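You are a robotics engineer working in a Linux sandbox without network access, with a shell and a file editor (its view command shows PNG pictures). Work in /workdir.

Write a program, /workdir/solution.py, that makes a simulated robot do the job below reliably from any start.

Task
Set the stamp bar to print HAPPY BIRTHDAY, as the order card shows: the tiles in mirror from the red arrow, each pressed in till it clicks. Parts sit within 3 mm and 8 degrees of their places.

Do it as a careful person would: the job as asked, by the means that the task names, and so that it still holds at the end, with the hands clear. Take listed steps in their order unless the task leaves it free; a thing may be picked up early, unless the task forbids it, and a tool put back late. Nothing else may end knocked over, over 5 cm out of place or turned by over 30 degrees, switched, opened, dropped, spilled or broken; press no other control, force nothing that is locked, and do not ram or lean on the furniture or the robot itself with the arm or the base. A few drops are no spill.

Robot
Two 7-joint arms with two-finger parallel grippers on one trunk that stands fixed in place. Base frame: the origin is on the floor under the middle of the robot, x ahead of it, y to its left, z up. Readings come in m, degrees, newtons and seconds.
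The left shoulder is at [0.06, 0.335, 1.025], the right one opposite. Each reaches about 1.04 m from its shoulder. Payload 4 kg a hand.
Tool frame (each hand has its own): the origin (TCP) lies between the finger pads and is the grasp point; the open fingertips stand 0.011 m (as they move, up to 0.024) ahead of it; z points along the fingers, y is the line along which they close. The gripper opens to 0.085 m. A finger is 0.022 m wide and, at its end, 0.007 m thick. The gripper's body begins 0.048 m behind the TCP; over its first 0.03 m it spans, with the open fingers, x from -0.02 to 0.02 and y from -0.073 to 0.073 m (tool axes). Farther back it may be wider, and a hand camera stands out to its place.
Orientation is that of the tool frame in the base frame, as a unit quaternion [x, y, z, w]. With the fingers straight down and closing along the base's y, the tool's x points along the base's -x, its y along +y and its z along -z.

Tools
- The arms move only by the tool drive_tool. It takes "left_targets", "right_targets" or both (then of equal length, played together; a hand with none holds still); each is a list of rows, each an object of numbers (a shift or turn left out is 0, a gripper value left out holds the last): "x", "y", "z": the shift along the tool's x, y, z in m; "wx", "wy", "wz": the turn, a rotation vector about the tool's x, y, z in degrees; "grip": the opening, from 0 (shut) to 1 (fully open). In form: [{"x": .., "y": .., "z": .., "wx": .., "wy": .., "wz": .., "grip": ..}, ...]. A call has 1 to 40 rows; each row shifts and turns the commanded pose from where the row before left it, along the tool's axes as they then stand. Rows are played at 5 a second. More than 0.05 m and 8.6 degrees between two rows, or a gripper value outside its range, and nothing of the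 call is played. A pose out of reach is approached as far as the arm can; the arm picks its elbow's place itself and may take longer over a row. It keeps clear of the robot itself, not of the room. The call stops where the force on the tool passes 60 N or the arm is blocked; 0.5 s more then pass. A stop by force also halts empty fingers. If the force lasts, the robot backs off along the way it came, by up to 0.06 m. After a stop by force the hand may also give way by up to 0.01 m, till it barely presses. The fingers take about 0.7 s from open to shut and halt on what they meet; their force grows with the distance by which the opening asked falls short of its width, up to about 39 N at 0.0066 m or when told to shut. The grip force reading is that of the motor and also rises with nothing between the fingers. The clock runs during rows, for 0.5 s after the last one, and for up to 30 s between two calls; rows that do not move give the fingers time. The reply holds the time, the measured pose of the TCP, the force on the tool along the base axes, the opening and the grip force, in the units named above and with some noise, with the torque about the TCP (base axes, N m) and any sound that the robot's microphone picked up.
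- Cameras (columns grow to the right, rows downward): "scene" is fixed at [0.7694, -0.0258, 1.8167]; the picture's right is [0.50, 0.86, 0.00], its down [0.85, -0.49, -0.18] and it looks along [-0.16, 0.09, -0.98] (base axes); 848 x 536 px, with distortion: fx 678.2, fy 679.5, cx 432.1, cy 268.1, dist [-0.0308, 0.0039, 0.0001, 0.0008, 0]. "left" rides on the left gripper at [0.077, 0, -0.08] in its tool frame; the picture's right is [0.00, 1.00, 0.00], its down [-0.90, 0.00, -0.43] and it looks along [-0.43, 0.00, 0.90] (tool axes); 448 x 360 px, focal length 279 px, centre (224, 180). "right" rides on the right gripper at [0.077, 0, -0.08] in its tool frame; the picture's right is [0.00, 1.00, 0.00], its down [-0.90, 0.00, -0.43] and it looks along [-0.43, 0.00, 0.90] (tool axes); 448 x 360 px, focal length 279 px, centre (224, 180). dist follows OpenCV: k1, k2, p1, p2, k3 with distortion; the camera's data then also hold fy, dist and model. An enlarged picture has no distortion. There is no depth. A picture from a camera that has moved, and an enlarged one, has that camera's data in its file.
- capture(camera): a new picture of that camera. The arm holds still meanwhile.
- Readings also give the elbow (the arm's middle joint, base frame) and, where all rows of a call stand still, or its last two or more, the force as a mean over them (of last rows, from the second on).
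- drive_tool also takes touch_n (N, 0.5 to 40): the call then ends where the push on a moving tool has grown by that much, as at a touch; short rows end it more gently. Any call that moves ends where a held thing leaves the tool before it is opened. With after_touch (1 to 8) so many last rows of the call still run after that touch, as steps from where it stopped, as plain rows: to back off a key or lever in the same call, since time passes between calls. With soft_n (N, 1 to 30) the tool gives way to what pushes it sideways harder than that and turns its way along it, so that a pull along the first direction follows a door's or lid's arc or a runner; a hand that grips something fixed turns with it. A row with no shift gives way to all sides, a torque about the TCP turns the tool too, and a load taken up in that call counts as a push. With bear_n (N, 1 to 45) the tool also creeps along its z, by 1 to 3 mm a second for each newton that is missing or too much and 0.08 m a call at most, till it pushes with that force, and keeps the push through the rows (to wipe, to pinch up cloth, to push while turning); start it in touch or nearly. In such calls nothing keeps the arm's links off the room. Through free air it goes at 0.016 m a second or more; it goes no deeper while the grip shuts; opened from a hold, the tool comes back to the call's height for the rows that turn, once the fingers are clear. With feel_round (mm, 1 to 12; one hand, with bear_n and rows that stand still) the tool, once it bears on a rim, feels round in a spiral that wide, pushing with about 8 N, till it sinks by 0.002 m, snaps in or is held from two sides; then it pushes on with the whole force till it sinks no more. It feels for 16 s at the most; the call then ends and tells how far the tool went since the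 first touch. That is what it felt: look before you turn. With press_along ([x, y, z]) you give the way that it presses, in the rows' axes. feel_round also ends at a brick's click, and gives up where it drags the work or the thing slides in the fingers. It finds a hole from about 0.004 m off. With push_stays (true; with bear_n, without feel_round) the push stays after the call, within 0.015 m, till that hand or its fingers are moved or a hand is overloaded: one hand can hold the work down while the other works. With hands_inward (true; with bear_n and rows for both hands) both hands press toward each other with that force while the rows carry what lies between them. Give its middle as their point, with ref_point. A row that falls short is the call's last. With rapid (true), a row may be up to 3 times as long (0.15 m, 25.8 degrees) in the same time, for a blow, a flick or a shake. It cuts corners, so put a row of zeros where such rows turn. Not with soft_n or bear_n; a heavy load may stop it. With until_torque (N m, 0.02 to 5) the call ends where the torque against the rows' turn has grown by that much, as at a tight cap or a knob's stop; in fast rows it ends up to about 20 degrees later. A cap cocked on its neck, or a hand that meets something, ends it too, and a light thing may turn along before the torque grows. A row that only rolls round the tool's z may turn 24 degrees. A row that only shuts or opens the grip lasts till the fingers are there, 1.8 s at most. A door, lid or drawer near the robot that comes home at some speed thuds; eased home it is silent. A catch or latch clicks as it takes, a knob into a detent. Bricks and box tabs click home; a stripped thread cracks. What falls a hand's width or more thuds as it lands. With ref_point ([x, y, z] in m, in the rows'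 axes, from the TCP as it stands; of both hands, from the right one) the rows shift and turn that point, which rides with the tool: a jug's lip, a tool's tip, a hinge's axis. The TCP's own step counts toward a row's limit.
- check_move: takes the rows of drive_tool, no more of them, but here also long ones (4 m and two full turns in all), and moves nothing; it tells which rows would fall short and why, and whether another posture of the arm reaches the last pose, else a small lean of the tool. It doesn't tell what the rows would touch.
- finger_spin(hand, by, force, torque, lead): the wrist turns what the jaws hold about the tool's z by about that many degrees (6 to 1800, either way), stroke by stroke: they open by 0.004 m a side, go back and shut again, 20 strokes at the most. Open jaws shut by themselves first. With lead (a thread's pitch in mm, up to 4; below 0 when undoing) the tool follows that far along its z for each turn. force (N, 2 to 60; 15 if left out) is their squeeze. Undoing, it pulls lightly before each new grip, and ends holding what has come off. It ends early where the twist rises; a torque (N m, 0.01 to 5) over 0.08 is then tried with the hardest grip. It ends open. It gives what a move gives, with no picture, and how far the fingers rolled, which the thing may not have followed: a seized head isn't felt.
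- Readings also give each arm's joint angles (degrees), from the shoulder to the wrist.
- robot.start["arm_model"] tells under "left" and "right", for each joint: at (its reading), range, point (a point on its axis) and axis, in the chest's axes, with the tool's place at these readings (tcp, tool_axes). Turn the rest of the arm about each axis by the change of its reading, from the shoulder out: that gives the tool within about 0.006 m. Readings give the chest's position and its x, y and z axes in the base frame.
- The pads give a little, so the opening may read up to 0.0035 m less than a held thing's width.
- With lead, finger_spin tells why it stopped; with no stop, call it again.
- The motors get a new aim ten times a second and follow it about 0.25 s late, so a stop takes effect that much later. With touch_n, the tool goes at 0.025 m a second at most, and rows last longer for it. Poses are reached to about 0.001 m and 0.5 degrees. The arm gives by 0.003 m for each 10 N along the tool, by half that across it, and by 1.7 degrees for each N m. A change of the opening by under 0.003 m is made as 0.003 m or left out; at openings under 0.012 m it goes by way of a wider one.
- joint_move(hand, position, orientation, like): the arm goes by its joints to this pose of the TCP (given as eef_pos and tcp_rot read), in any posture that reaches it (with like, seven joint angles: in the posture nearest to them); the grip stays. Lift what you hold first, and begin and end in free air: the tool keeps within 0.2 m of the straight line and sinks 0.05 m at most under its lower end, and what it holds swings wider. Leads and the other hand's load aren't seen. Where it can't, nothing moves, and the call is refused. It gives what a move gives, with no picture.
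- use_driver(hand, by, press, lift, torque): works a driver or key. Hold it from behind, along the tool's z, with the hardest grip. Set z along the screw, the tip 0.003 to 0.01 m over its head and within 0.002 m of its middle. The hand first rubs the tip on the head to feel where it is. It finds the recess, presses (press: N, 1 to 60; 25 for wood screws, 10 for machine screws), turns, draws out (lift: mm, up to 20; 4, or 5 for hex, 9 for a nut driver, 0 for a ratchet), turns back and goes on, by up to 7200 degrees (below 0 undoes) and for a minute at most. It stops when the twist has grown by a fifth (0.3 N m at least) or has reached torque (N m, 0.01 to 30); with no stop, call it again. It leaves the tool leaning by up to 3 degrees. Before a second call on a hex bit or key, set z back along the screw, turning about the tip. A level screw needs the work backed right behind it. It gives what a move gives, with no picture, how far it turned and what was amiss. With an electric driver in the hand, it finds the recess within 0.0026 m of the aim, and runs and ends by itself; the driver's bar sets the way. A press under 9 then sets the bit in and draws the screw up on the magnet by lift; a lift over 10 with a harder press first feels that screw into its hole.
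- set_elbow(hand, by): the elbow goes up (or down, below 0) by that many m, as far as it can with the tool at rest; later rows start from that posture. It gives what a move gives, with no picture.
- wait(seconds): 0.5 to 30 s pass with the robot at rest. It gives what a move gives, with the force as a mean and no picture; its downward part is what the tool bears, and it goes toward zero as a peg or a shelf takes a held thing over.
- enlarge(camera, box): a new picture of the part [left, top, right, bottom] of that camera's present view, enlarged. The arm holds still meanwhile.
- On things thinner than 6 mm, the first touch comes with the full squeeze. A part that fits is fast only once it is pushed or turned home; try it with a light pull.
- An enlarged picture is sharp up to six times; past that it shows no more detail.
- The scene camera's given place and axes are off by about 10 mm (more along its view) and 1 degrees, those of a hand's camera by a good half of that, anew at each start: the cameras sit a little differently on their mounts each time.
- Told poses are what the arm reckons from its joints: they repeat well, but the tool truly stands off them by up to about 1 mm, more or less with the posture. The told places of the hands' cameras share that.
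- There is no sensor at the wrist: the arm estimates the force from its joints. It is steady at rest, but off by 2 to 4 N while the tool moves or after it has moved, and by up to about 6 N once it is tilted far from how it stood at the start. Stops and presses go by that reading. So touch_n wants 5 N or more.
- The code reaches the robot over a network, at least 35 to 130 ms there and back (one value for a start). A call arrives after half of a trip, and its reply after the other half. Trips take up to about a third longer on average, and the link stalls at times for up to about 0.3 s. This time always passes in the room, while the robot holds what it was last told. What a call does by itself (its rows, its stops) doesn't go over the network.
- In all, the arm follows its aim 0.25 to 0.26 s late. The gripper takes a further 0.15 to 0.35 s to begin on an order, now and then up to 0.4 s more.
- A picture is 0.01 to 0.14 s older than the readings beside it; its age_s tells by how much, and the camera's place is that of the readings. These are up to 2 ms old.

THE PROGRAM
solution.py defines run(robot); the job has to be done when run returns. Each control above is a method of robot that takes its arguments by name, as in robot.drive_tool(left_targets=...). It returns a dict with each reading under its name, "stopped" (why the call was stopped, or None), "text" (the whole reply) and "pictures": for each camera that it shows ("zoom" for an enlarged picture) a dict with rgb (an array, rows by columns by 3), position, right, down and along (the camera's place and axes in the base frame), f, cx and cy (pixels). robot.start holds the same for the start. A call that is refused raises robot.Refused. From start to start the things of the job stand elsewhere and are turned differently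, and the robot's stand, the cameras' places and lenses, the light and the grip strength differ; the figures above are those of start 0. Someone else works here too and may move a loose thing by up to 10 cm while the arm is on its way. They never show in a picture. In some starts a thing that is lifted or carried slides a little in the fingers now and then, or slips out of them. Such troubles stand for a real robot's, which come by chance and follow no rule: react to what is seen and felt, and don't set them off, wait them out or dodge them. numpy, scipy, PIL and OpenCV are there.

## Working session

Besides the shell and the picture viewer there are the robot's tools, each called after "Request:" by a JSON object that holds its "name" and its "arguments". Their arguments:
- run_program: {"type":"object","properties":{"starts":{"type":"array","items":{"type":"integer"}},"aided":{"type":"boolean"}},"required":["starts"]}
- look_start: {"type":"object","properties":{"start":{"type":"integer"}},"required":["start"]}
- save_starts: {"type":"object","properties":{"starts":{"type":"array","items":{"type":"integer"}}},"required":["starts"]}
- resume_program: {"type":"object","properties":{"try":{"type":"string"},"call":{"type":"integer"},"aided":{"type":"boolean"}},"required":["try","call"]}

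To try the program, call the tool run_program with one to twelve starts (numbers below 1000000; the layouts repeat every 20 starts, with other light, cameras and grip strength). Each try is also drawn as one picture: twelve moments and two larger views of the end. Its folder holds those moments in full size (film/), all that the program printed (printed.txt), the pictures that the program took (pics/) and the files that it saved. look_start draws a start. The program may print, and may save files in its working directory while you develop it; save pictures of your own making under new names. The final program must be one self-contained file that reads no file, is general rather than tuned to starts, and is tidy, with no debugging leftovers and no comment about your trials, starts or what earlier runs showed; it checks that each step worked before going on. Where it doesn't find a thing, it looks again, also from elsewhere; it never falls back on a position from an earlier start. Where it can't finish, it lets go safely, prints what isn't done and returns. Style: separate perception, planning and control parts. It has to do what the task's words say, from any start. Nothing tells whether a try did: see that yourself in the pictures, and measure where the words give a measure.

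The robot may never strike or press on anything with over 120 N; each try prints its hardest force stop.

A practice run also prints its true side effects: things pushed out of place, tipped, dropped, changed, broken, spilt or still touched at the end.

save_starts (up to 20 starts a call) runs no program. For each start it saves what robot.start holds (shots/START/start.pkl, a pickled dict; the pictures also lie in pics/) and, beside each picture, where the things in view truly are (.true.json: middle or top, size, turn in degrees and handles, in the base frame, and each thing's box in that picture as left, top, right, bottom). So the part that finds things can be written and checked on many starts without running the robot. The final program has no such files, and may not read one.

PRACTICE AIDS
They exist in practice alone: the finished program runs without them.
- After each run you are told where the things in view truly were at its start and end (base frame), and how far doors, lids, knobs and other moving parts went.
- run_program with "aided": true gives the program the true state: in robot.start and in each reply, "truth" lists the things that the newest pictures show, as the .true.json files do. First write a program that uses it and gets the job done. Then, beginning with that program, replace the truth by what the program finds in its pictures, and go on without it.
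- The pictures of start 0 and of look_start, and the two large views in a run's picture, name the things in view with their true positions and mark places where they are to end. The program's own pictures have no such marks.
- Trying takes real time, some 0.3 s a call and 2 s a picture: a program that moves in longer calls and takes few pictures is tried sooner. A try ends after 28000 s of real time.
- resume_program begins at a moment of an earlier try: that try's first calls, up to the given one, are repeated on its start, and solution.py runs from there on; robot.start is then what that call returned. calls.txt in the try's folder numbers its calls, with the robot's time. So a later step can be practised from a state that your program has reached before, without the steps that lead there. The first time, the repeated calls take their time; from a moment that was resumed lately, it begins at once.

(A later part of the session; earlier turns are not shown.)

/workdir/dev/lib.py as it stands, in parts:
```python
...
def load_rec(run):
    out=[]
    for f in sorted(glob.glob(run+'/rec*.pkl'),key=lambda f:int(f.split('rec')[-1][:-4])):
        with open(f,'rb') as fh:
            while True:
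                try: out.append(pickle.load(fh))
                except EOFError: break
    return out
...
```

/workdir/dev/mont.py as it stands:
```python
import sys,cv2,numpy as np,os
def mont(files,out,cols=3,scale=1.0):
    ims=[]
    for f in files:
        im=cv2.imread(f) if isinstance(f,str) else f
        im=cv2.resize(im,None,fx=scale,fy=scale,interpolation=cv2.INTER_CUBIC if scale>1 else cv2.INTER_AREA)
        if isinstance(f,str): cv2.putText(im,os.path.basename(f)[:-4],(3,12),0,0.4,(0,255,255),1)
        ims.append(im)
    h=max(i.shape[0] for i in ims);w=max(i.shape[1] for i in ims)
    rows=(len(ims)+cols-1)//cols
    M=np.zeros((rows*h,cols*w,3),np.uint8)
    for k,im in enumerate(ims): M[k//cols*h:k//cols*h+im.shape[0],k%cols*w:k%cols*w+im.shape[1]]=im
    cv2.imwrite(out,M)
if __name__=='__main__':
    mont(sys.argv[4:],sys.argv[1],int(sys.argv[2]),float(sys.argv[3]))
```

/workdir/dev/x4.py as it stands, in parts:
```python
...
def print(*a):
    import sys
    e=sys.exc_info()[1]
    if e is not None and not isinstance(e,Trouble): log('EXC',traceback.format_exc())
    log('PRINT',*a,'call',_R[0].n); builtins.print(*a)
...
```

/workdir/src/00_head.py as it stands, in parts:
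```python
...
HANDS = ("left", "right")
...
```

```bash
cd /workdir; awk '/ADVANCE 10 H/{f=1} /ADVANCE 11/{f=0} f' runs/011_start4/log.txt | cut -c1-170 | head -50
```

```text
[417] ADVANCE 10 H call 366
[417]  plan H:1.14[0.374 0.357 0.773]y-159t1 side 1 cost 1.6 slot [ 1.3  0.  14.2] p-10 w27 tilt 9/10 cpu 0.0
[424]  examined H:1.15[0.375 0.357 0.771]y-158t1 call 374
[424]  plan H:1.15[0.375 0.357 0.771]y-158t1 side 1 cost 1.2 slot [ 1.3  0.  14.2] p-10 w27 tilt 9/10 cpu 0.0
[430]  picked [ 2.   0.  14.8] p-10 w27 0.0269
[430]   # 379 left hand would fall short: row 18, 19, 20, 21 (row 18: joint 1 at its end (1 is at the shoulder); short by 0.018 m and 7.0 degrees; another posture of the 
[430]   # 380 left hand would fall short: row 18, 19, 20, 22 (row 18: joint 1 at its end (1 is at the shoulder); short by 0.02 m and 8.0 degrees; another posture of the a
[430]   # 381 left hand would fall short: row 19, 20, 21, 23, 24 (row 19: joint 1 at its end (1 is at the shoulder); short by 0.02 m and 8.0 degrees; another posture of t
[430]   # 382 left hand would fall short: row 20, 21, 22, 24, 26 (row 20: joint 1 at its end (1 is at the shoulder); short by 0.02 m and 8.0 degrees; another posture of t
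[430]   # 383 left hand would fall short: row 20, 21, 22, 23, 26, 27, 28 (row 20: joint 1 at its end (1 is at the shoulder); short by 0.004 m and 1.0 degrees; another pos
[430]   # 384 left hand would fall short: row 21, 22, 23, 24, 29, 30 (row 21: joint 1 at its end (1 is at the shoulder); short by 0.009 m and 4.0 degrees; another posture
[430]   # 385 left hand would fall short: row 22, 23, 24, 25, 32 (row 22: joint 1 at its end (1 is at the shoulder); short by 0.018 m and 7.0 degrees; another posture of 
[430]   # 386 left hand would fall short: row 20, 21, 22, 25 (row 20: joint 1 at its end (1 is at the shoulder); short by 0.014 m and 2.0 degrees; another posture of the 
[430]   # 387 left hand would fall short: row 20, 21, 22, 23, 24, 25, 26, 27, 28, 29 (row 20: joint 1 at its end (1 is at the shoulder); short by 0.02 m and 8.0 degrees; 
[430]   # 388 left hand would fall short: row 21, 22, 23, 24, 25, 26, 27, 28, 29, 30, 31 (row 21: joint 1 at its end (1 is at the shoulder); short by 0.018 m and 8.0 degr
[430]   # 389 left hand would fall short: row 22, 23, 24, 25, 26, 27, 28, 29, 30, 31, 32, 33 (row 22: joint 1 at its end (1 is at the shoulder); short by 0.018 m and 7.0 
[430]   # 390 left hand would fall short: row 23, 24, 25, 26, 27, 28, 29, 30, 31, 32, 33, 34, 35 (row 23: joint 1 at its end (1 is at the shoulder); short by 0.019 m and 
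[430]   # 391 left hand would fall short: row 23, 24, 25, 26, 27, 28, 29, 30, 31, 32, 33, 34, 35, 36, 37 (row 23: joint 1 at its end (1 is at the shoulder); short by 0.00
[430]   # 392 left hand would fall short: row 24, 25, 26, 27, 28, 29, 30, 31, 32, 34, 35, 36, 37, 38, 39 (row 24: joint 1 at its end (1 is at the shoulder); short by 0.01
[430]   # 393 left hand would fall short: row 21, 22, 23, 24, 25, 26, 27, 28, 29, 32 (row 21: joint 1 at its end (1 is at the shoulder); short by 0.013 m and 6.0 degrees;
[430]   # 394 left hand would fall short: row 22, 23, 24, 25, 26, 27, 28, 29, 30 (row 22: joint 1 at its end (1 is at the shoulder); short by 0.019 m and 8.0 degrees; ano
[430]   # 395 left hand would fall short: row 11, 12, 13, 14, 15, 16, 18 (row 11: joint 1 at its end (1 is at the shoulder); short by 0.023 m and 5.0 degrees; another pos
[430]   # 396 left hand would fall short: row 12, 13, 14, 15, 16, 17, 19, 20 (row 12: joint 1 at its end (1 is at the shoulder); short by 0.023 m and 5.0 degrees; another
[430]   # 397 left hand would fall short: row 13, 14, 15, 16, 17, 18, 20, 22 (row 13: joint 1 at its end (1 is at the shoulder); short by 0.025 m and 6.0 degrees; another
[430]   # 398 left hand would fall short: row 14, 15, 16, 17, 18, 19, 23 (row 14: joint 1 at its end (1 is at the shoulder); short by 0.028 m and 6.0 degrees; another pos
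[430]   # 399 left hand would fall short: row 12, 13, 14, 15, 16, 17, 18, 21 (row 12: joint 1 at its end (1 is at the shoulder); short by 0.025 m and 6.0 degrees; another
[430]   # 400 left hand would fall short: row 13, 14, 15, 16, 17, 18 (row 13: joint 1 at its end (1 is at the shoulder); short by 0.023 m and 5.0 degrees; another posture
[430]   # 401 left hand would fall short: row 10, 11, 12, 13, 14, 15, 18 (row 10: joint 1 at its end (1 is at the shoulder); short by 0.015 m and 3.0 degrees; another pos
[430]   # 402 left hand would fall short: row 16, 17, 18, 19, 20, 21 (row 16: joint 1 at its end (1 is at the shoulder); short by 0.018 m and 4.0 degrees; another posture
[430]   # 403 left hand would fall short: row 9, 10, 11, 12 (row 9: joint 1 at its end (1 is at the shoulder); short by 0.04 m and 4.0 degrees; another posture of the arm
[430]   # 404 left hand would fall short: row 10, 11, 12, 13 (row 10: joint 1 at its end (1 is at the shoulder); short by 0.042 m and 4.0 degrees; another posture of the 
[430]   # 405 left hand would fall short: row 11, 12, 13, 14 (row 11: joint 1 at its end (1 is at the shoulder); short by 0.044 m and 5.0 degrees; another posture of the 
[430]   # 406 left hand would fall short: row 11, 12, 13, 14 (row 11: joint 1 at its end (1 is at the shoulder); short by 0.04 m and 4.0 degrees; another posture of the a
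[430]   # 407 left hand would fall short: row 9, 10, 11, 12, 13 (row 9: joint 1 at its end (1 is at the shoulder); short by 0.027 m and 3.0 degrees; another posture of th
[430]   # 408 left hand would fall short: row 15, 16, 17, 18, 19 (row 15: joint 1 at its end (1 is at the shoulder); short by 0.018 m and 2.0 degrees; another posture of 
[430]   # 409 left hand would fall short: row 15, 16, 17, 18, 19 (row 15: joint 1 at its end (1 is at the shoulder); short by 0.013 m and 1.0 degrees; another posture of 
[430]   # 410 left hand would fall short: row 10, 11, 12, 13, 14, 15, 16, 17, 18 (row 10: joint 1 at its end (1 is at the shoulder); short by 0.021 m and 3.0 degrees; ano
[430]   # 411 left hand would fall short: row 9, 10, 11, 12 (row 9: joint 1 at its end (1 is at the shoulder); short by 0.024 m and 1.0 degrees; another posture of the ar
[430]   # 412 left hand would fall short: row 10, 11, 12, 13 (row 10: joint 1 at its end (1 is at the shoulder); short by 0.026 m and 1.0 degrees; another posture of the 
[430]   # 413 left hand would fall short: row 11, 12, 13, 14 (row 11: joint 1 at its end (1 is at the shoulder); short by 0.028 m and 1.0 degrees; another posture of the 
[430]   # 414 left hand would fall short: row 12, 13, 14, 15 (row 12: joint 1 at its end (1 is at the shoulder); short by 0.034 m and 2.0 degrees; another posture of the 
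[430]   # 415 left hand would fall short: row 9, 10, 11, 12, 13, 14 (row 9: joint 1 at its end (1 is at the shoulder); short by 0.021 m and 1.0 degrees; another posture o
[430]   # 416 left hand would fall short: row 11, 12, 13, 14 (row 11: joint 1 at its end (1 is at the shoulder); short by 0.023 m and 1.0 degrees; another posture of the 
[430]   # 417 left hand would fall short: row 9, 10, 11, 12, 13 (row 9: joint 1 at its end (1 is at the shoulder); short by 0.022 m and 1.0 degrees; another posture of th
[430]   # 418 left hand would fall short: row 16, 17, 18, 19 (row 16: joint 1 at its end (1 is at the shoulder); short by 0.043 m and 2.0 degrees; another posture of the 
[430]   # 419 left hand would fall short: row 8, 9, 10, 11, 12 (row 8: joint 1 at its end (1 is at the shoulder); short by 0.006 m and 1.0 degrees; another posture of the
[430]   # 420 left hand would fall short: row 9, 10, 11, 12, 13 (row 9: joint 1 at its end (1 is at the shoulder); short by 0.006 m and 1.0 degrees; another posture of th
[430]   # 421 left hand would fall short: row 10, 11, 12, 13, 14 (row 10: joint 1 at its end (1 is at the shoulder); short by 0.009 m and 1.0 degrees; another posture of 
[430]   # 422 left hand would fall short: row 10, 11, 12, 13, 14 (row 10: joint 1 at its end (1 is at the shoulder); short by 0.005 m and 1.0 degrees; another posture of 
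[430]   # 423 left hand would fall short: row 9, 10, 11, 12, 13 (row 9: joint 1 at its end (1 is at the shoulder); short by 0.03 m and 4.0 degrees; another posture of the
```

```bash
cd /workdir; awk '/ADVANCE 10 H/{f=1} /ADVANCE 11/{f=0} f' runs/011_start4/log.txt | grep -v 'fall short' | cut -c1-170 | head -40; grep -c 'fall short' runs/01[01]_*/log.txt; grep -h 'fall short' runs/01[01]_*/log.txt | sed 's/.*(row [0-9]*: //' | cut -c1-22 | sort | uniq -c; grep SURVEY runs/011_start4/log.txt | cut -c1-100
```

```text
[417] ADVANCE 10 H call 366
[417]  plan H:1.14[0.374 0.357 0.773]y-159t1 side 1 cost 1.6 slot [ 1.3  0.  14.2] p-10 w27 tilt 9/10 cpu 0.0
[424]  examined H:1.15[0.375 0.357 0.771]y-158t1 call 374
[424]  plan H:1.15[0.375 0.357 0.771]y-158t1 side 1 cost 1.2 slot [ 1.3  0.  14.2] p-10 w27 tilt 9/10 cpu 0.0
[430]  picked [ 2.   0.  14.8] p-10 w27 0.0269
[430] PRINT slot 11 (H): there is no place for the tile in hand call 434
[430] PRINT setting the tile aside: there is no place for the tile in hand call 490
[446]   # 491 6.0 ['stopped in row 2 (left hand) touch']
[450]  looked over [0.379 0.359 0.771] (180, 160, 200) call 497 ADMV?ELH
[450] ADVANCE 10 H call 497
[450]  plan H:1.14[0.379 0.359 0.771]y-158t1 side 1 cost 1.2 slot [-3.6  0.  15. ] p-10 w27 tilt 9/10 cpu 0.0
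[454]  examined H:1.13[0.379 0.359 0.771]y-158t1 call 503
[454]  plan H:1.13[0.379 0.359 0.771]y-158t1 side 1 cost 1.2 slot [-3.6  0.  15. ] p-10 w27 tilt 9/10 cpu 0.0
[459]  picked [-3.2 -0.  15.3] p-10 w27 0.0269
[470]   in hand 548 [-3.2 -0.  15.3] p-10 w0
[474]  put down H:1.13[ 0.476 -0.156  0.772]y90t0
[474] ADVANCE 10 H call 552
[474]  plan H:1.13[ 0.476 -0.156  0.772]y90t0 side -1 cost 1.1 slot [-2.5  0.  14.5] p0 w27 tilt 0/0 cpu 0.1
[484]  examined H:1.12[ 0.477 -0.157  0.772]y90t1 call 560
[484]  plan H:1.12[ 0.477 -0.157  0.772]y90t1 side -1 cost 0.6 slot [-2.5  0.  14.5] p0 w27 tilt 1/0 cpu 0.1
[489]  picked [-2.8  0.  14.6] p0 w27 0.0269
[492]   in hand 567 [-2.7  0.1 14.7] p0 w0
[492]   bar 568 [ 0.1 -0.1  0. ]
[493]   in hand 570 [-2.7  0.1 14.7] p0 w0
[493]   bar 571 [-0.3 -0.2  0.1]
[498]   wriggle 572 [0.2 0.6 2.6] clicks 7
[500]   # 573 40.0 ['heard: snap']
[500]   press 573 [ 0.5  0.4 -0.5] clicks 8
[502]   bar 576 [ 0.2  0.  -0. ]
runs/010_start0/log.txt:0
runs/010_start1/log.txt:0
runs/010_start3/log.txt:4
runs/010_start6/log.txt:0
runs/011_start10/log.txt:0
runs/011_start2/log.txt:0
runs/011_start3/log.txt:0
runs/011_start4/log.txt:150
runs/011_start5/log.txt:0
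runs/011_start7/log.txt:0
runs/011_start8/log.txt:0
runs/011_start9/log.txt:0
    150 joint 1 at its end (1 
      4 joint 4 at its end (1 
[143] SURVEY call 139 real 324 cpu 32 bar [ 0.435  -0.0706  0.7823] -123 18 A:1.18[0.58  0.347 0.769
```

```bash
cd /workdir/dev; cat > t.py <<'E'
from lib import *
rec=load_rec('/workdir/runs/011_start4')
am=rec[0][2]['arm_model']['left']
print({k:v for k,v in am.items() if k!='joints'} if isinstance(am,dict) else '')
for j in (am['joints'] if 'joints' in am else []): print(j)
for n in list(range(355,380))+[379,395,403]:
    name,kw,r=rec[n]
    if name=='drive_tool': print(n,r['left_eef_pos'],r['left_joint angles'],r['left_elbow'],r['right_eef_pos'])
print(rec[379][2]['text']); print(rec[403][2]['text'])
E
python t.py
```

```text
{'at': [47.85, 19.25, 3.51, 73.74, -1.14, 87.04, 135.5], 'range': [[-175.0, 175.0], [-126.0, 126.0], [-175.0, 175.0], [2.0, 145.0], [-175.0, 175.0], [-117.0, 117.0], [-175.0, 175.0]], 'point': [[0.06, 0.33, -0.1284], [0.064, 0.3336, 0.0], [0.1153, 0.2865, 0.1986], [0.1573, 0.2305, 0.3971], [0.3014, 0.0801, 0.3862], [0.3768, 0.0059, 0.3808], [0.3767, 0.0058, 0.2133]], 'axis': [[0.0, 0.0, -1.0], [0.7414, 0.6711, 0.0], [0.2213, -0.2444, 0.9441], [0.7012, 0.7126, 0.0202], [0.7126, -0.6997, -0.0516], [0.7006, 0.7135, 0.0003], [0.0003, 0.0001, -1.0]], 'slides': [False, False, False, False, False, False, False], 'tcp': [0.3767, 0.0058, 0.0713], 'tool_axes': [[-1.0, -0.0003, -0.0003], [-0.0003, 1.0, 0.0001], [0.0003, 0.0001, -1.0]]}
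356 [0.3293, 0.48, 1.1] [70.2, -23.2, 72.5, 98.7, 22.2, 88.8, 0.2] [0.015, 0.484, 1.4141] [0.4514, -0.0511, 0.8464]
359 [0.3293, 0.4799, 1.1] [70.2, -23.2, 72.5, 98.7, 22.2, 88.8, 0.2] [0.015, 0.484, 1.4141] [0.4651, -0.0265, 0.8329]
362 [0.3294, 0.48, 1.1] [70.2, -23.2, 72.5, 98.7, 22.2, 88.8, 0.2] [0.015, 0.484, 1.4141] [0.4651, -0.0269, 0.8117]
363 [0.3294, 0.4799, 1.1] [70.2, -23.2, 72.5, 98.7, 22.2, 88.8, 0.2] [0.015, 0.484, 1.4141] [0.4649, -0.0267, 0.8079]
364 [0.3294, 0.4799, 1.1] [70.2, -23.2, 72.5, 98.7, 22.2, 88.8, 0.2] [0.015, 0.484, 1.4141] [0.4649, -0.0267, 0.808]
365 [0.3294, 0.4799, 1.1] [70.2, -23.2, 72.5, 98.7, 22.2, 88.8, 0.2] [0.015, 0.484, 1.4141] [0.4618, -0.0321, 0.8472]
368 [0.3293, 0.48, 1.1] [70.2, -23.2, 72.5, 98.7, 22.2, 88.8, 0.2] [0.015, 0.484, 1.4141] [0.3276, -0.4801, 1.0972]
370 [0.3327, 0.3391, 0.8781] [126.3, -27.8, 118.3, 125.6, 26.3, 52.3, -46.3] [0.1851, 0.4748, 1.4] [0.3276, -0.4803, 1.0972]
373 [0.3817, 0.3609, 0.8337] [132.9, -37.9, 126.9, 119.7, 35.1, 50.5, -49.5] [0.2448, 0.506, 1.3599] [0.3276, -0.4803, 1.0972]
375 [0.3797, 0.3587, 0.8165] [133.7, -39.6, 129.4, 120.9, 35.8, 47.0, -49.6] [0.2541, 0.5099, 1.3518] [0.3276, -0.48, 1.0972]
376 [0.3759, 0.3574, 0.7948] [136.1, -42.1, 132.4, 122.0, 39.2, 44.2, -52.1] [0.2721, 0.5111, 1.3401] [0.3275, -0.4801, 1.0973]
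377 [0.376, 0.3574, 0.795] [136.1, -42.0, 132.3, 122.0, 39.1, 44.2, -52.1] [0.2719, 0.5109, 1.3409] [0.3276, -0.4801, 1.0972]
378 [0.3806, 0.3598, 0.8328] [132.3, -38.2, 126.9, 119.7, 34.3, 50.3, -48.4] [0.2439, 0.5089, 1.3582] [0.3276, -0.4801, 1.0972]
left hand would fall short: row 18, 19, 20, 21 (row 18: joint 1 at its end (1 is at the shoulder); short by 0.018 m and 7.0 degrees; another posture of the arm reaches the last pose)
left hand would fall short: row 9, 10, 11, 12 (row 9: joint 1 at its end (1 is at the shoulder); short by 0.04 m and 4.0 degrees; another posture of the arm reaches the last pose)
```

```bash
cd /workdir/dev; cat > t.py <<'E'
from lib import *
for run in sorted(glob.glob('/workdir/runs/01[01]_*')):
    J={h:[] for h in HANDS}
    for f in sorted(glob.glob(run+'/rec*.pkl'),key=lambda f:int(f.split('rec')[-1][:-4]))[:6]:
        with open(f,'rb') as fh:
            while True:
                try: name,kw,r=pickle.load(fh)
                except EOFError: break
                for h in HANDS:
                    if h+'_joint angles' in r: J[h].append(r[h+'_joint angles']+r[h+'_eef_pos'])
    for h in HANDS:
        j=np.array(J[h]); flips=np.nonzero(np.diff(np.sign(j[:,1])))[0]
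        print(run[-11:],h[0],'start',j[0,:7].round().astype(int),'rest',j[2,:7].round().astype(int),'flips',len(flips),flips[:6],'j1',j[:,0].min().round(),j[:,0].max().round(),'j3',j[:,2].min().round(),j[:,2].max().round(),'j5',np.abs(j[:,4]).max().round(),'j6',j[:,5].min().round())
E
python t.py; python - <<'E'
import pickle
for s in range(20):
    d=pickle.load(open(f'/workdir/shots/{s}/start.pkl','rb')); print(s,[round(x) for x in d['left_joint angles']],[round(x) for x in d['right_joint angles']],[round(x,2) for x in d['left_eef_pos']+d['right_eef_pos']])
E
```

```text
/010_start0 l start [ -3  31 -40  75  20  81 144] rest [-32   0  -3  97   0  83  30] flips 9 [ 1  6  7  8 39 40] j1 -106.0 69.0 j3 -95.0 52.0 j5 50.0 j6 -15.0
/010_start0 r start [-25  31 -59  89  27  76 143] rest [-52   0 -22  97   0  83  29] flips 3 [ 1  2 39] j1 -169.0 40.0 j3 -148.0 -22.0 j5 81.0 j6 49.0
/010_start1 l start [ -7  24 -34  78  13  82 153] rest [-29   0   0  97   0  84  29] flips 10 [ 1  6  7  8 41 42] j1 -95.0 44.0 j3 -70.0 19.0 j5 50.0 j6 25.0
/010_start1 r start [-36  34 -77  85  33  87 140] rest [-68   1 -39  96   0  83  30] flips 9 [  2  42 130 141 143 150] j1 -166.0 49.0 j3 -143.0 11.0 j5 66.0 j6 36.0
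/010_start3 l start [ -4   8 -25  88   4  85 158] rest [-27  -1   2  97   0  83  29] flips 13 [ 1  6  7  8 39 41] j1 -105.0 62.0 j3 -86.0 26.0 j5 117.0 j6 18.0
/010_start3 r start [-34  20 -74  88  20  86 140] rest [-66   1 -37  96   0  84  29] flips 5 [  2  40 150 178 204] j1 -167.0 44.0 j3 -131.0 14.0 j5 63.0 j6 44.0
/010_start6 l start [ 23  36 -16  46  10  99 145] rest [-9 -1 20 98  0 83 29] flips 13 [ 1  6  7  8 20 21] j1 -64.0 93.0 j3 -65.0 39.0 j5 61.0 j6 28.0
/010_start6 r start [  39   34   82   90  -34   85 -136] rest [28 -3 55 99  3 83 27] flips 17 [ 1  6  7  8 20 30] j1 -26.0 84.0 j3 -34.0 83.0 j5 67.0 j6 27.0
011_start10 l start [ 15  22 -24  78   9  82 141] rest [-18  -1  12  97   0  83  30] flips 6 [ 1  6  7  8 20 21] j1 -66.0 29.0 j3 -70.0 12.0 j5 63.0 j6 46.0
011_start10 r start [-36  33 -75  87  32  85 141] rest [-67   1 -37  96   0  83  29] flips 1 [2] j1 -167.0 -36.0 j3 -161.0 -37.0 j5 60.0 j6 54.0
/011_start2 l start [ -5  19 -22  84   7  78 163] rest [-22  -1   7  97   0  84  29] flips 20 [ 1  6  7  8 41 43] j1 -69.0 66.0 j3 -73.0 52.0 j5 65.0 j6 22.0
/011_start2 r start [-14  28 -48  79  21  82 146] rest [-40   0 -11  97   0  84  29] flips 6 [ 1  6  7  8 30 42] j1 -163.0 52.0 j3 -144.0 -7.0 j5 151.0 j6 32.0
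/011_start3 l start [ -4   8 -25  88   4  85 158] rest [-27  -1   3  97   0  83  29] flips 16 [ 1  6  7  8 39 41] j1 -104.0 89.0 j3 -85.0 111.0 j5 76.0 j6 -51.0
/011_start3 r start [-34  20 -74  88  20  86 140] rest [-66   0 -36  96   0  83  30] flips 8 [  2  40 157 272 287 298] j1 -167.0 47.0 j3 -132.0 9.0 j5 63.0 j6 43.0
/011_start4 l start [ 48  19   4  74  -1  87 136] rest [10 -2 38 98  1 83 28] flips 17 [ 1  6  7  8 20 21] j1 -49.0 136.0 j3 -67.0 132.0 j5 81.0 j6 35.0
/011_start4 r start [  27   16   59   85  -14   86 -148] rest [12 -2 40 98  1 83 28] flips 15 [ 1  6  7  8 20 29] j1 -55.0 49.0 j3 -60.0 59.0 j5 80.0 j6 15.0
/011_start5 l start [ 18  22 -21  74   8  85 142] rest [-14  -1  15  98   0  84  29] flips 25 [ 1  6  7  8 20 21] j1 -72.0 57.0 j3 -61.0 15.0 j5 74.0 j6 28.0
/011_start5 r start [-34  33 -71  89  32  81 140] rest [-63   0 -34  96   0  83  30] flips 3 [  2  39 189] j1 -167.0 34.0 j3 -139.0 -11.0 j5 68.0 j6 25.0
/011_start7 l start [ 26  20 -25  84   8  79 129] rest [-15  -1  14  98   0  84  29] flips 20 [ 1  6  7  8 20 21] j1 -111.0 80.0 j3 -142.0 19.0 j5 61.0 j6 11.0
/011_start7 r start [  33   28   66   86  -26   83 -145] rest [16 -2 44 98  1 83 28] flips 16 [ 1  6  7  8 20 29] j1 -69.0 98.0 j3 -66.0 67.0 j5 70.0 j6 29.0
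/011_start8 l start [ 46  21  -1  72   0  87 132] rest [ 7 -2 36 98  1 83 28] flips 6 [ 1  6  7  8 20 21] j1 -61.0 46.0 j3 -65.0 36.0 j5 49.0 j6 47.0
/011_start8 r start [117 -38  77  95  37  94 140] rest [47 -7 70 99  6 84 22] flips 4 [ 6  7  8 20] j1 -3.0 117.0 j3 14.0 77.0 j5 37.0 j6 47.0
/011_start9 l start [ -8  27 -37  83  16  76 150] rest [-32   0  -2  97   0  83  30] flips 13 [ 1  6  7  8 39 41] j1 -108.0 85.0 j3 -95.0 51.0 j5 45.0 j6 16.0
/011_start9 r start [-39  34 -80  85  33  88 140] rest [-73   1 -44  96   1  84  29] flips 3 [  2  40 268] j1 -166.0 98.0 j3 -119.0 58.0 j5 72.0 j6 11.0
0 [-3, 31, -40, 75, 20, 81, 144] [-25, 31, -59, 89, 27, 76, 143] [0.52, 0.16, 1.03, 0.49, -0.24, 1.0]
1 [-7, 24, -34, 78, 13, 82, 153] [-36, 34, -77, 85, 33, 87, 140] [0.5, 0.21, 1.06, 0.48, -0.26, 1.06]
2 [-5, 19, -22, 84, 7, 78, 163] [-14, 28, -48, 79, 21, 82, 146] [0.48, 0.25, 1.05, 0.5, -0.21, 1.05]
3 [-4, 8, -25, 88, 4, 85, 158] [-34, 20, -74, 88, 20, 86, 140] [0.41, 0.22, 1.1, 0.41, -0.21, 1.09]
4 [48, 19, 4, 74, -1, 87, 136] [27, 16, 59, 85, -14, 86, -148] [0.38, 0.01, 1.1, 0.44, -0.44, 1.1]
5 [18, 22, -21, 74, 8, 85, 142] [-34, 33, -71, 89, 32, 81, 140] [0.45, 0.09, 1.08, 0.48, -0.26, 1.02]
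6 [23, 36, -16, 46, 10, 99, 145] [39, 34, 82, 90, -34, 85, -136] [0.54, 0.06, 1.11, 0.48, -0.4, 1.03]
7 [26, 20, -25, 84, 8, 79, 129] [33, 28, 66, 86, -26, 83, -145] [0.38, 0.03, 1.05, 0.5, -0.4, 1.04]
8 [46, 21, -1, 72, 0, 87, 132] [117, -38, 77, 95, 37, 94, 140] [0.38, -0.01, 1.09, 0.42, -0.34, 1.08]
9 [-8, 27, -37, 83, 16, 76, 150] [-39, 34, -80, 85, 33, 88, 140] [0.5, 0.2, 1.02, 0.47, -0.28, 1.06]
10 [15, 22, -24, 78, 9, 82, 141] [-36, 33, -75, 87, 32, 85, 141] [0.45, 0.1, 1.06, 0.47, -0.27, 1.05]
11 [40, 18, -5, 84, 2, 78, 135] [33, 23, 70, 94, -22, 79, -140] [0.37, 0.03, 1.05, 0.44, -0.44, 1.04]
12 [0, 23, -43, 81, 15, 82, 138] [-44, 38, -86, 92, 39, 86, 136] [0.44, 0.12, 1.06, 0.46, -0.29, 1.03]
13 [2, 11, -24, 86, 4, 84, 154] [7, 23, -33, 84, 12, 77, 139] [0.42, 0.19, 1.1, 0.45, -0.11, 1.03]
14 [19, 24, -20, 80, 8, 78, 141] [-36, 33, -80, 80, 33, 93, 140] [0.45, 0.08, 1.04, 0.47, -0.27, 1.09]
15 [3, 22, -36, 85, 13, 78, 140] [-26, 17, -62, 84, 15, 88, 144] [0.44, 0.12, 1.04, 0.41, -0.2, 1.11]
16 [7, 20, -30, 82, 10, 80, 143] [-47, 36, -87, 90, 36, 89, 139] [0.44, 0.13, 1.06, 0.45, -0.3, 1.06]
17 [19, 22, -21, 69, 8, 90, 142] [-30, 34, -68, 90, 32, 78, 139] [0.45, 0.09, 1.11, 0.48, -0.25, 1.01]
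18 [18, 22, -20, 76, 8, 83, 142] [26, 30, 57, 79, -26, 84, -150] [0.45, 0.09, 1.07, 0.53, -0.39, 1.04]
19 [-3, 31, -40, 76, 20, 80, 144] [-31, 34, -69, 90, 32, 78, 139] [0.52, 0.16, 1.03, 0.48, -0.25, 1.01]
```

```bash
cd /workdir; grep SURVEY runs/011_start3/log.txt | sed 's/.*-[0-9]* 1[0-9] //' ; awk '/ADVANCE 10 H/{f=1} /ADVANCE 11/{f=0} /ADVANCE 7/{f=0} f' runs/011_start3/log.txt | grep -vE '   (bar|in hand)' | cut -c1-150 | head -60; grep -h -B1 'put down' runs/011_start[3459]/log.txt | grep -c touch;  grep -h 'put down' runs/011_start[3459]/log.txt | wc -l; python - <<'E'
import json
d=json.load(open('/workdir/shots/3/pics/000_scene.true.json')) if 0 else None
import glob
f=glob.glob('/workdir/shots/3/**/*scene*.true.json',recursive=True)[0]
d=json.load(open(f)); 
for t in (d if isinstance(d,list) else d.get('things',d)): print(t['name'],t.get('centre'),t.get('tilt'),end='; ')
E
```

```text
[128] SURVEY call 133 real 279 cpu 29 bar [0.5739 0.0625 0.7823] -64 22 D:1.17[0.801 0.444 0.774]y75t1 I:1.16[0.739 0.484 0.771]y88t1 A:1.18[0.703 0.229 0.773]y12t0 None:0.78[0.655 0.272 0.809]y-12t83 None:0.95[0.666 0.26  0.77 ]y-71t89 B:1.15[0.63  0.526 0.772]y-165t1 E:1.07[0.601 0.364 0.773]y-90t8 L:1.15[0.541 0.313 0.776]y-90t1 H:1.18[0.489 0.322 0.771]y132t1 A:1.15[0.482 0.462 0.771]y0t1 P:1.17[ 0.833 -0.163  0.774]y36t2 P:1.15[ 0.649 -0.317  0.773]y-160t1 V:1.14[ 0.6   -0.257  0.777]y-90t1 T:0.98[ 0.589 -0.322  0.773]y-59t0 *:1.17[ 0.53  -0.313  0.774]y104t2 None:0.76[ 0.712 -0.07   0.787]y140t15 M:1.10[ 0.657 -0.152  0.777]y-90t1 R:1.16[ 0.711 -0.056  0.775]y132t1 *:0.82[0.547 0.053 0.774]y-89t5 None:0.77[0.581 0.081 0.8  ]y116t175 Y:1.15[ 0.489 -0.156  0.773]y147t1 None:0.78[ 0.487 -0.191  0.783]y-123t83
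[661] ADVANCE 10 H call 552
[661]  plan None:0.78[0.655 0.272 0.809]y-12t83 side 1 cost 12.8 PARK [0.632 0.132] [ 4.2  0.  16. ] p40 w20 tilt 43/40 cpu 0.5
[661]  plan None:0.95[0.666 0.26  0.77 ]y-71t89 side 1 cost 52.0 PARK [0.512 0.   ] ROUGH tilt 30/30 cpu 5.7
[661]  plan None:0.76[ 0.712 -0.07   0.787]y140t15 side -1 cost 9.5 PARK [0.632 0.132] [ 2.2  0.  14.9] p20 w20 tilt 7/20 cpu 0.2
[661]  plan *:0.82[0.547 0.053 0.774]y-89t5 None cpu 14.7
[661]  plan None:0.77[0.581 0.081 0.8  ]y116t175 side -1 cost 37.0 PARK [0.512 0.   ] [-5.   0.  27.2] p-130 w27 tilt 53/40 cpu 2.3
[661]  plan None:0.78[ 0.487 -0.191  0.783]y-123t83 side 1 cost 14.7 PARK [0.512 0.   ] [-4.2  0.  16. ] p-40 w20 tilt 44/40 cpu 1.5
[692] PRINT slot 11 (H): the tile is not where it was call 558
[694]  looked over [ 0.712 -0.07   0.787] (180, 160, 200) call 566 DA??ELVM*??I?
[694] ADVANCE 10 H call 566
[694]  plan None:0.78[0.655 0.272 0.809]y-12t83 side 1 cost 12.8 PARK [0.632 0.132] [ 4.2  0.  16. ] p40 w20 tilt 43/40 cpu 0.5
[694]  plan None:0.95[0.666 0.26  0.77 ]y-71t89 side 1 cost 52.0 PARK [0.512 0.   ] ROUGH tilt 30/30 cpu 5.6
[694]  plan *:0.82[0.547 0.053 0.774]y-89t5 None cpu 13.3
[694]  plan None:0.77[0.581 0.081 0.8  ]y116t175 side -1 cost 36.7 PARK [0.512 0.   ] [-5.   0.  27.2] p-130 w27 tilt 53/40 cpu 2.3
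[694]  plan None:0.78[ 0.487 -0.191  0.783]y-123t83 side 1 cost 14.7 PARK [0.512 0.   ] [-4.2  0.  16. ] p-40 w20 tilt 44/40 cpu 1.5
[694]  plan None:0.80[ 0.573 -0.084  0.775]y-90t93 side 1 cost 18.0 PARK [0.512 0.   ] [-6.1  0.  17.6] p-40 w20 tilt 53/40 cpu 1.6
[730] PRINT slot 11 (H): the tile is not where it was call 574
[735]  looked over [0.655 0.272 0.809] (180, 160, 200) call 582 A?LVM*??I?DE
[742]  looked over [0.655 0.272 0.809] (0, 30, 330) call 586 ALVM*??I?DE?
[742] ADVANCE 10 H call 586
[742]  plan *:0.82[0.547 0.053 0.774]y-89t5 None cpu 13.3
[742]  plan None:0.77[0.581 0.081 0.8  ]y116t175 side -1 cost 37.0 PARK [0.512 0.   ] [-5.   0.  27.2] p-130 w27 tilt 53/40 cpu 2.2
[742]  plan None:0.78[ 0.487 -0.191  0.783]y-123t83 side 1 cost 13.4 PARK [0.632 0.132] [ 5.   0.  16.8] p50 w20 tilt 34/50 cpu 0.8
[742]  plan None:0.80[ 0.573 -0.084  0.775]y-90t93 side 1 cost 17.2 PARK [0.632 0.132] [ 7.9  0.  22.3] p50 w20 tilt 43/50 cpu 1.7
[742]  plan None:0.98[0.667 0.261 0.768]y49t91 side 1 cost 44.7 PARK [0.632 0.132] ROUGH tilt 12/12 cpu 3.6
[769]  examined Y:1.13[ 0.487 -0.191  0.769]y125t91 call 592
[769] ADVANCE 10 H call 592
[769]  plan *:0.82[0.547 0.053 0.774]y-89t5 None cpu 14.1
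[769]  plan None:0.77[0.581 0.081 0.8  ]y116t175 side -1 cost 37.0 PARK [0.512 0.   ] [-5.   0.  27.2] p-130 w27 tilt 53/40 cpu 2.2
[769]  plan None:0.80[ 0.573 -0.084  0.775]y-90t93 side 1 cost 17.0 PARK [0.632 0.132] [ 7.9  0.  22.3] p50 w20 tilt 43/50 cpu 1.7
[769]  plan None:0.98[0.667 0.261 0.768]y49t91 side 1 cost 44.9 PARK [0.632 0.132] ROUGH tilt 12/12 cpu 3.6
[795] PRINT slot 11 (H): the tile is not where it was call 598
[801]  looked over [ 0.573 -0.084  0.775] (180, 160, 200) call 608 ALV*?IDE?YMA
[801] ADVANCE 10 H call 608
[801]  plan A:1.18[0.703 0.229 0.773]y12t0 side 1 cost 11.6 PARK [0.632 0.132] [-2.2  0.  16.9] p-20 w27 tilt 20/20 cpu 1.8
[801]  plan *:0.82[0.547 0.053 0.774]y-89t5 None cpu 13.9
[801]  plan None:0.77[0.581 0.081 0.8  ]y116t175 side -1 cost 37.0 PARK [0.512 0.   ] [-5.   0.  27.2] p-130 w27 tilt 53/40 cpu 2.4
[801]  plan None:0.98[0.667 0.261 0.768]y49t91 side 1 cost 45.3 PARK [0.632 0.132] ROUGH tilt 12/12 cpu 3.9
[801]  plan A:0.70[ 0.543 -0.07   0.806]y-2t58 side -1 cost 11.1 PARK [0.632 0.132] [-2.2  0.  14.9] p-20 w20 tilt 38/20 cpu 1.0
[839] PRINT slot 11 (H): the tile is not where it was call 616
[843]  looked over [ 0.543 -0.07   0.806] (180, 160, 200) call 624 ALV*?IDE?YM
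[852]  looked over [ 0.543 -0.07   0.806] (0, 30, 330) call 636 ALV?IDE?YM*?Y
[852] ADVANCE 10 H call 636
[852]  plan None:0.77[0.581 0.081 0.8  ]y116t175 side -1 cost 37.0 PARK [0.596 0.24 ] [-3.4  0.  27.1] p-130 w27 tilt 53/40 cpu 2.4
[852]  plan None:0.98[0.667 0.261 0.768]y49t91 side 1 cost 45.6 PARK [0.632 0.132] ROUGH tilt 12/12 cpu 3.8
[852]  plan *:1.08[0.538 0.048 0.77 ]y-91t48 None cpu 13.6
[852]  plan None:0.83[ 0.538 -0.02   0.772]y92t177 side 1 cost 43.0 PARK [ 0.512 -0.036] [-0.6  0.  32.9] p150 w27 tilt 27/60 cpu 6.2
[852]  plan Y:1.04[0.538 0.02  0.77 ]y-90t6 side 1 cost 13.6 PARK [0.632 0.132] [ 0.   0.  18.5] p0 w20 tilt 6/0 cpu 6.1
[897] PRINT slot 11 (H): the tile is not where it was call 644
[900]  looked over [0.538 0.02  0.77 ] (180, 160, 200) call 655 ALV?IDE?YM*A
[909]  looked over [0.538 0.02  0.77 ] (0, 30, 330) call 664 ALV?IDE?YM*A
[909] ADVANCE 10 H call 664
[909]  plan A:1.18[0.703 0.229 0.773]y12t0 side 1 cost 11.1 PARK [0.632 0.132] [-2.2  0.  16.9] p-20 w27 tilt 20/20 cpu 1.4
[909]  plan None:0.77[0.581 0.081 0.8  ]y116t175 side -1 cost 38.2 PARK [0.596 0.24 ] [-5.   0.  25.2] p-130 w27 tilt 53/40 cpu 2.5
[909]  plan None:0.98[0.667 0.261 0.768]y49t91 side 1 cost 44.8 PARK [0.632 0.132] ROUGH tilt 12/12 cpu 3.8
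[909]  plan *:1.08[0.538 0.048 0.77 ]y-91t48 side 1 cost 44.6 PARK [0.632 0.132] ROUGH tilt 6/6 cpu 8.4
[909]  plan A:0.91[ 0.54  -0.035  0.772]y-90t21 side 1 cost 9.6 PARK [0.632 0.132] [ 1.1  0.  16.6] p10 w20 tilt 14/10 cpu 0.3
[934] PRINT slot 11 (H): the tile is not where it was call 670
[939]  looked over [ 0.54  -0.035  0.772] (180, 160, 200) call 679 ALV?IDE?YM*
[948]  looked over [ 0.54  -0.035  0.772] (0, 30, 330) call 688 ALV?IDE?YM*
5
41
stamp bar [0.574, 0.063, 0.771] 0; stamp tile [0.666, 0.26, 0.77] 90; stamp tile [0.483, 0.462, 0.771] 0; stamp tile [0.834, -0.16, 0.771] 0; stamp tile [0.65, -0.316, 0.771] 0; stamp tile [0.486, -0.19, 0.77] 90; stamp tile [0.53, -0.311, 0.771] 0; stamp tile [0.632, 0.526, 0.771] 0; stamp tile [0.74, 0.484, 0.771] 0; stamp tile [0.711, -0.058, 0.771] 0; stamp tile [0.589, -0.321, 0.771] 0; stamp tile [0.49, 0.322, 0.771] 0; stamp tile [0.805, 0.444, 0.771] 0; stamp tile [0.704, 0.228, 0.771] 0; stamp tile [0.489, -0.159, 0.771] 0; stamp tile [0.542, 0.313, 0.777] 0; 
```

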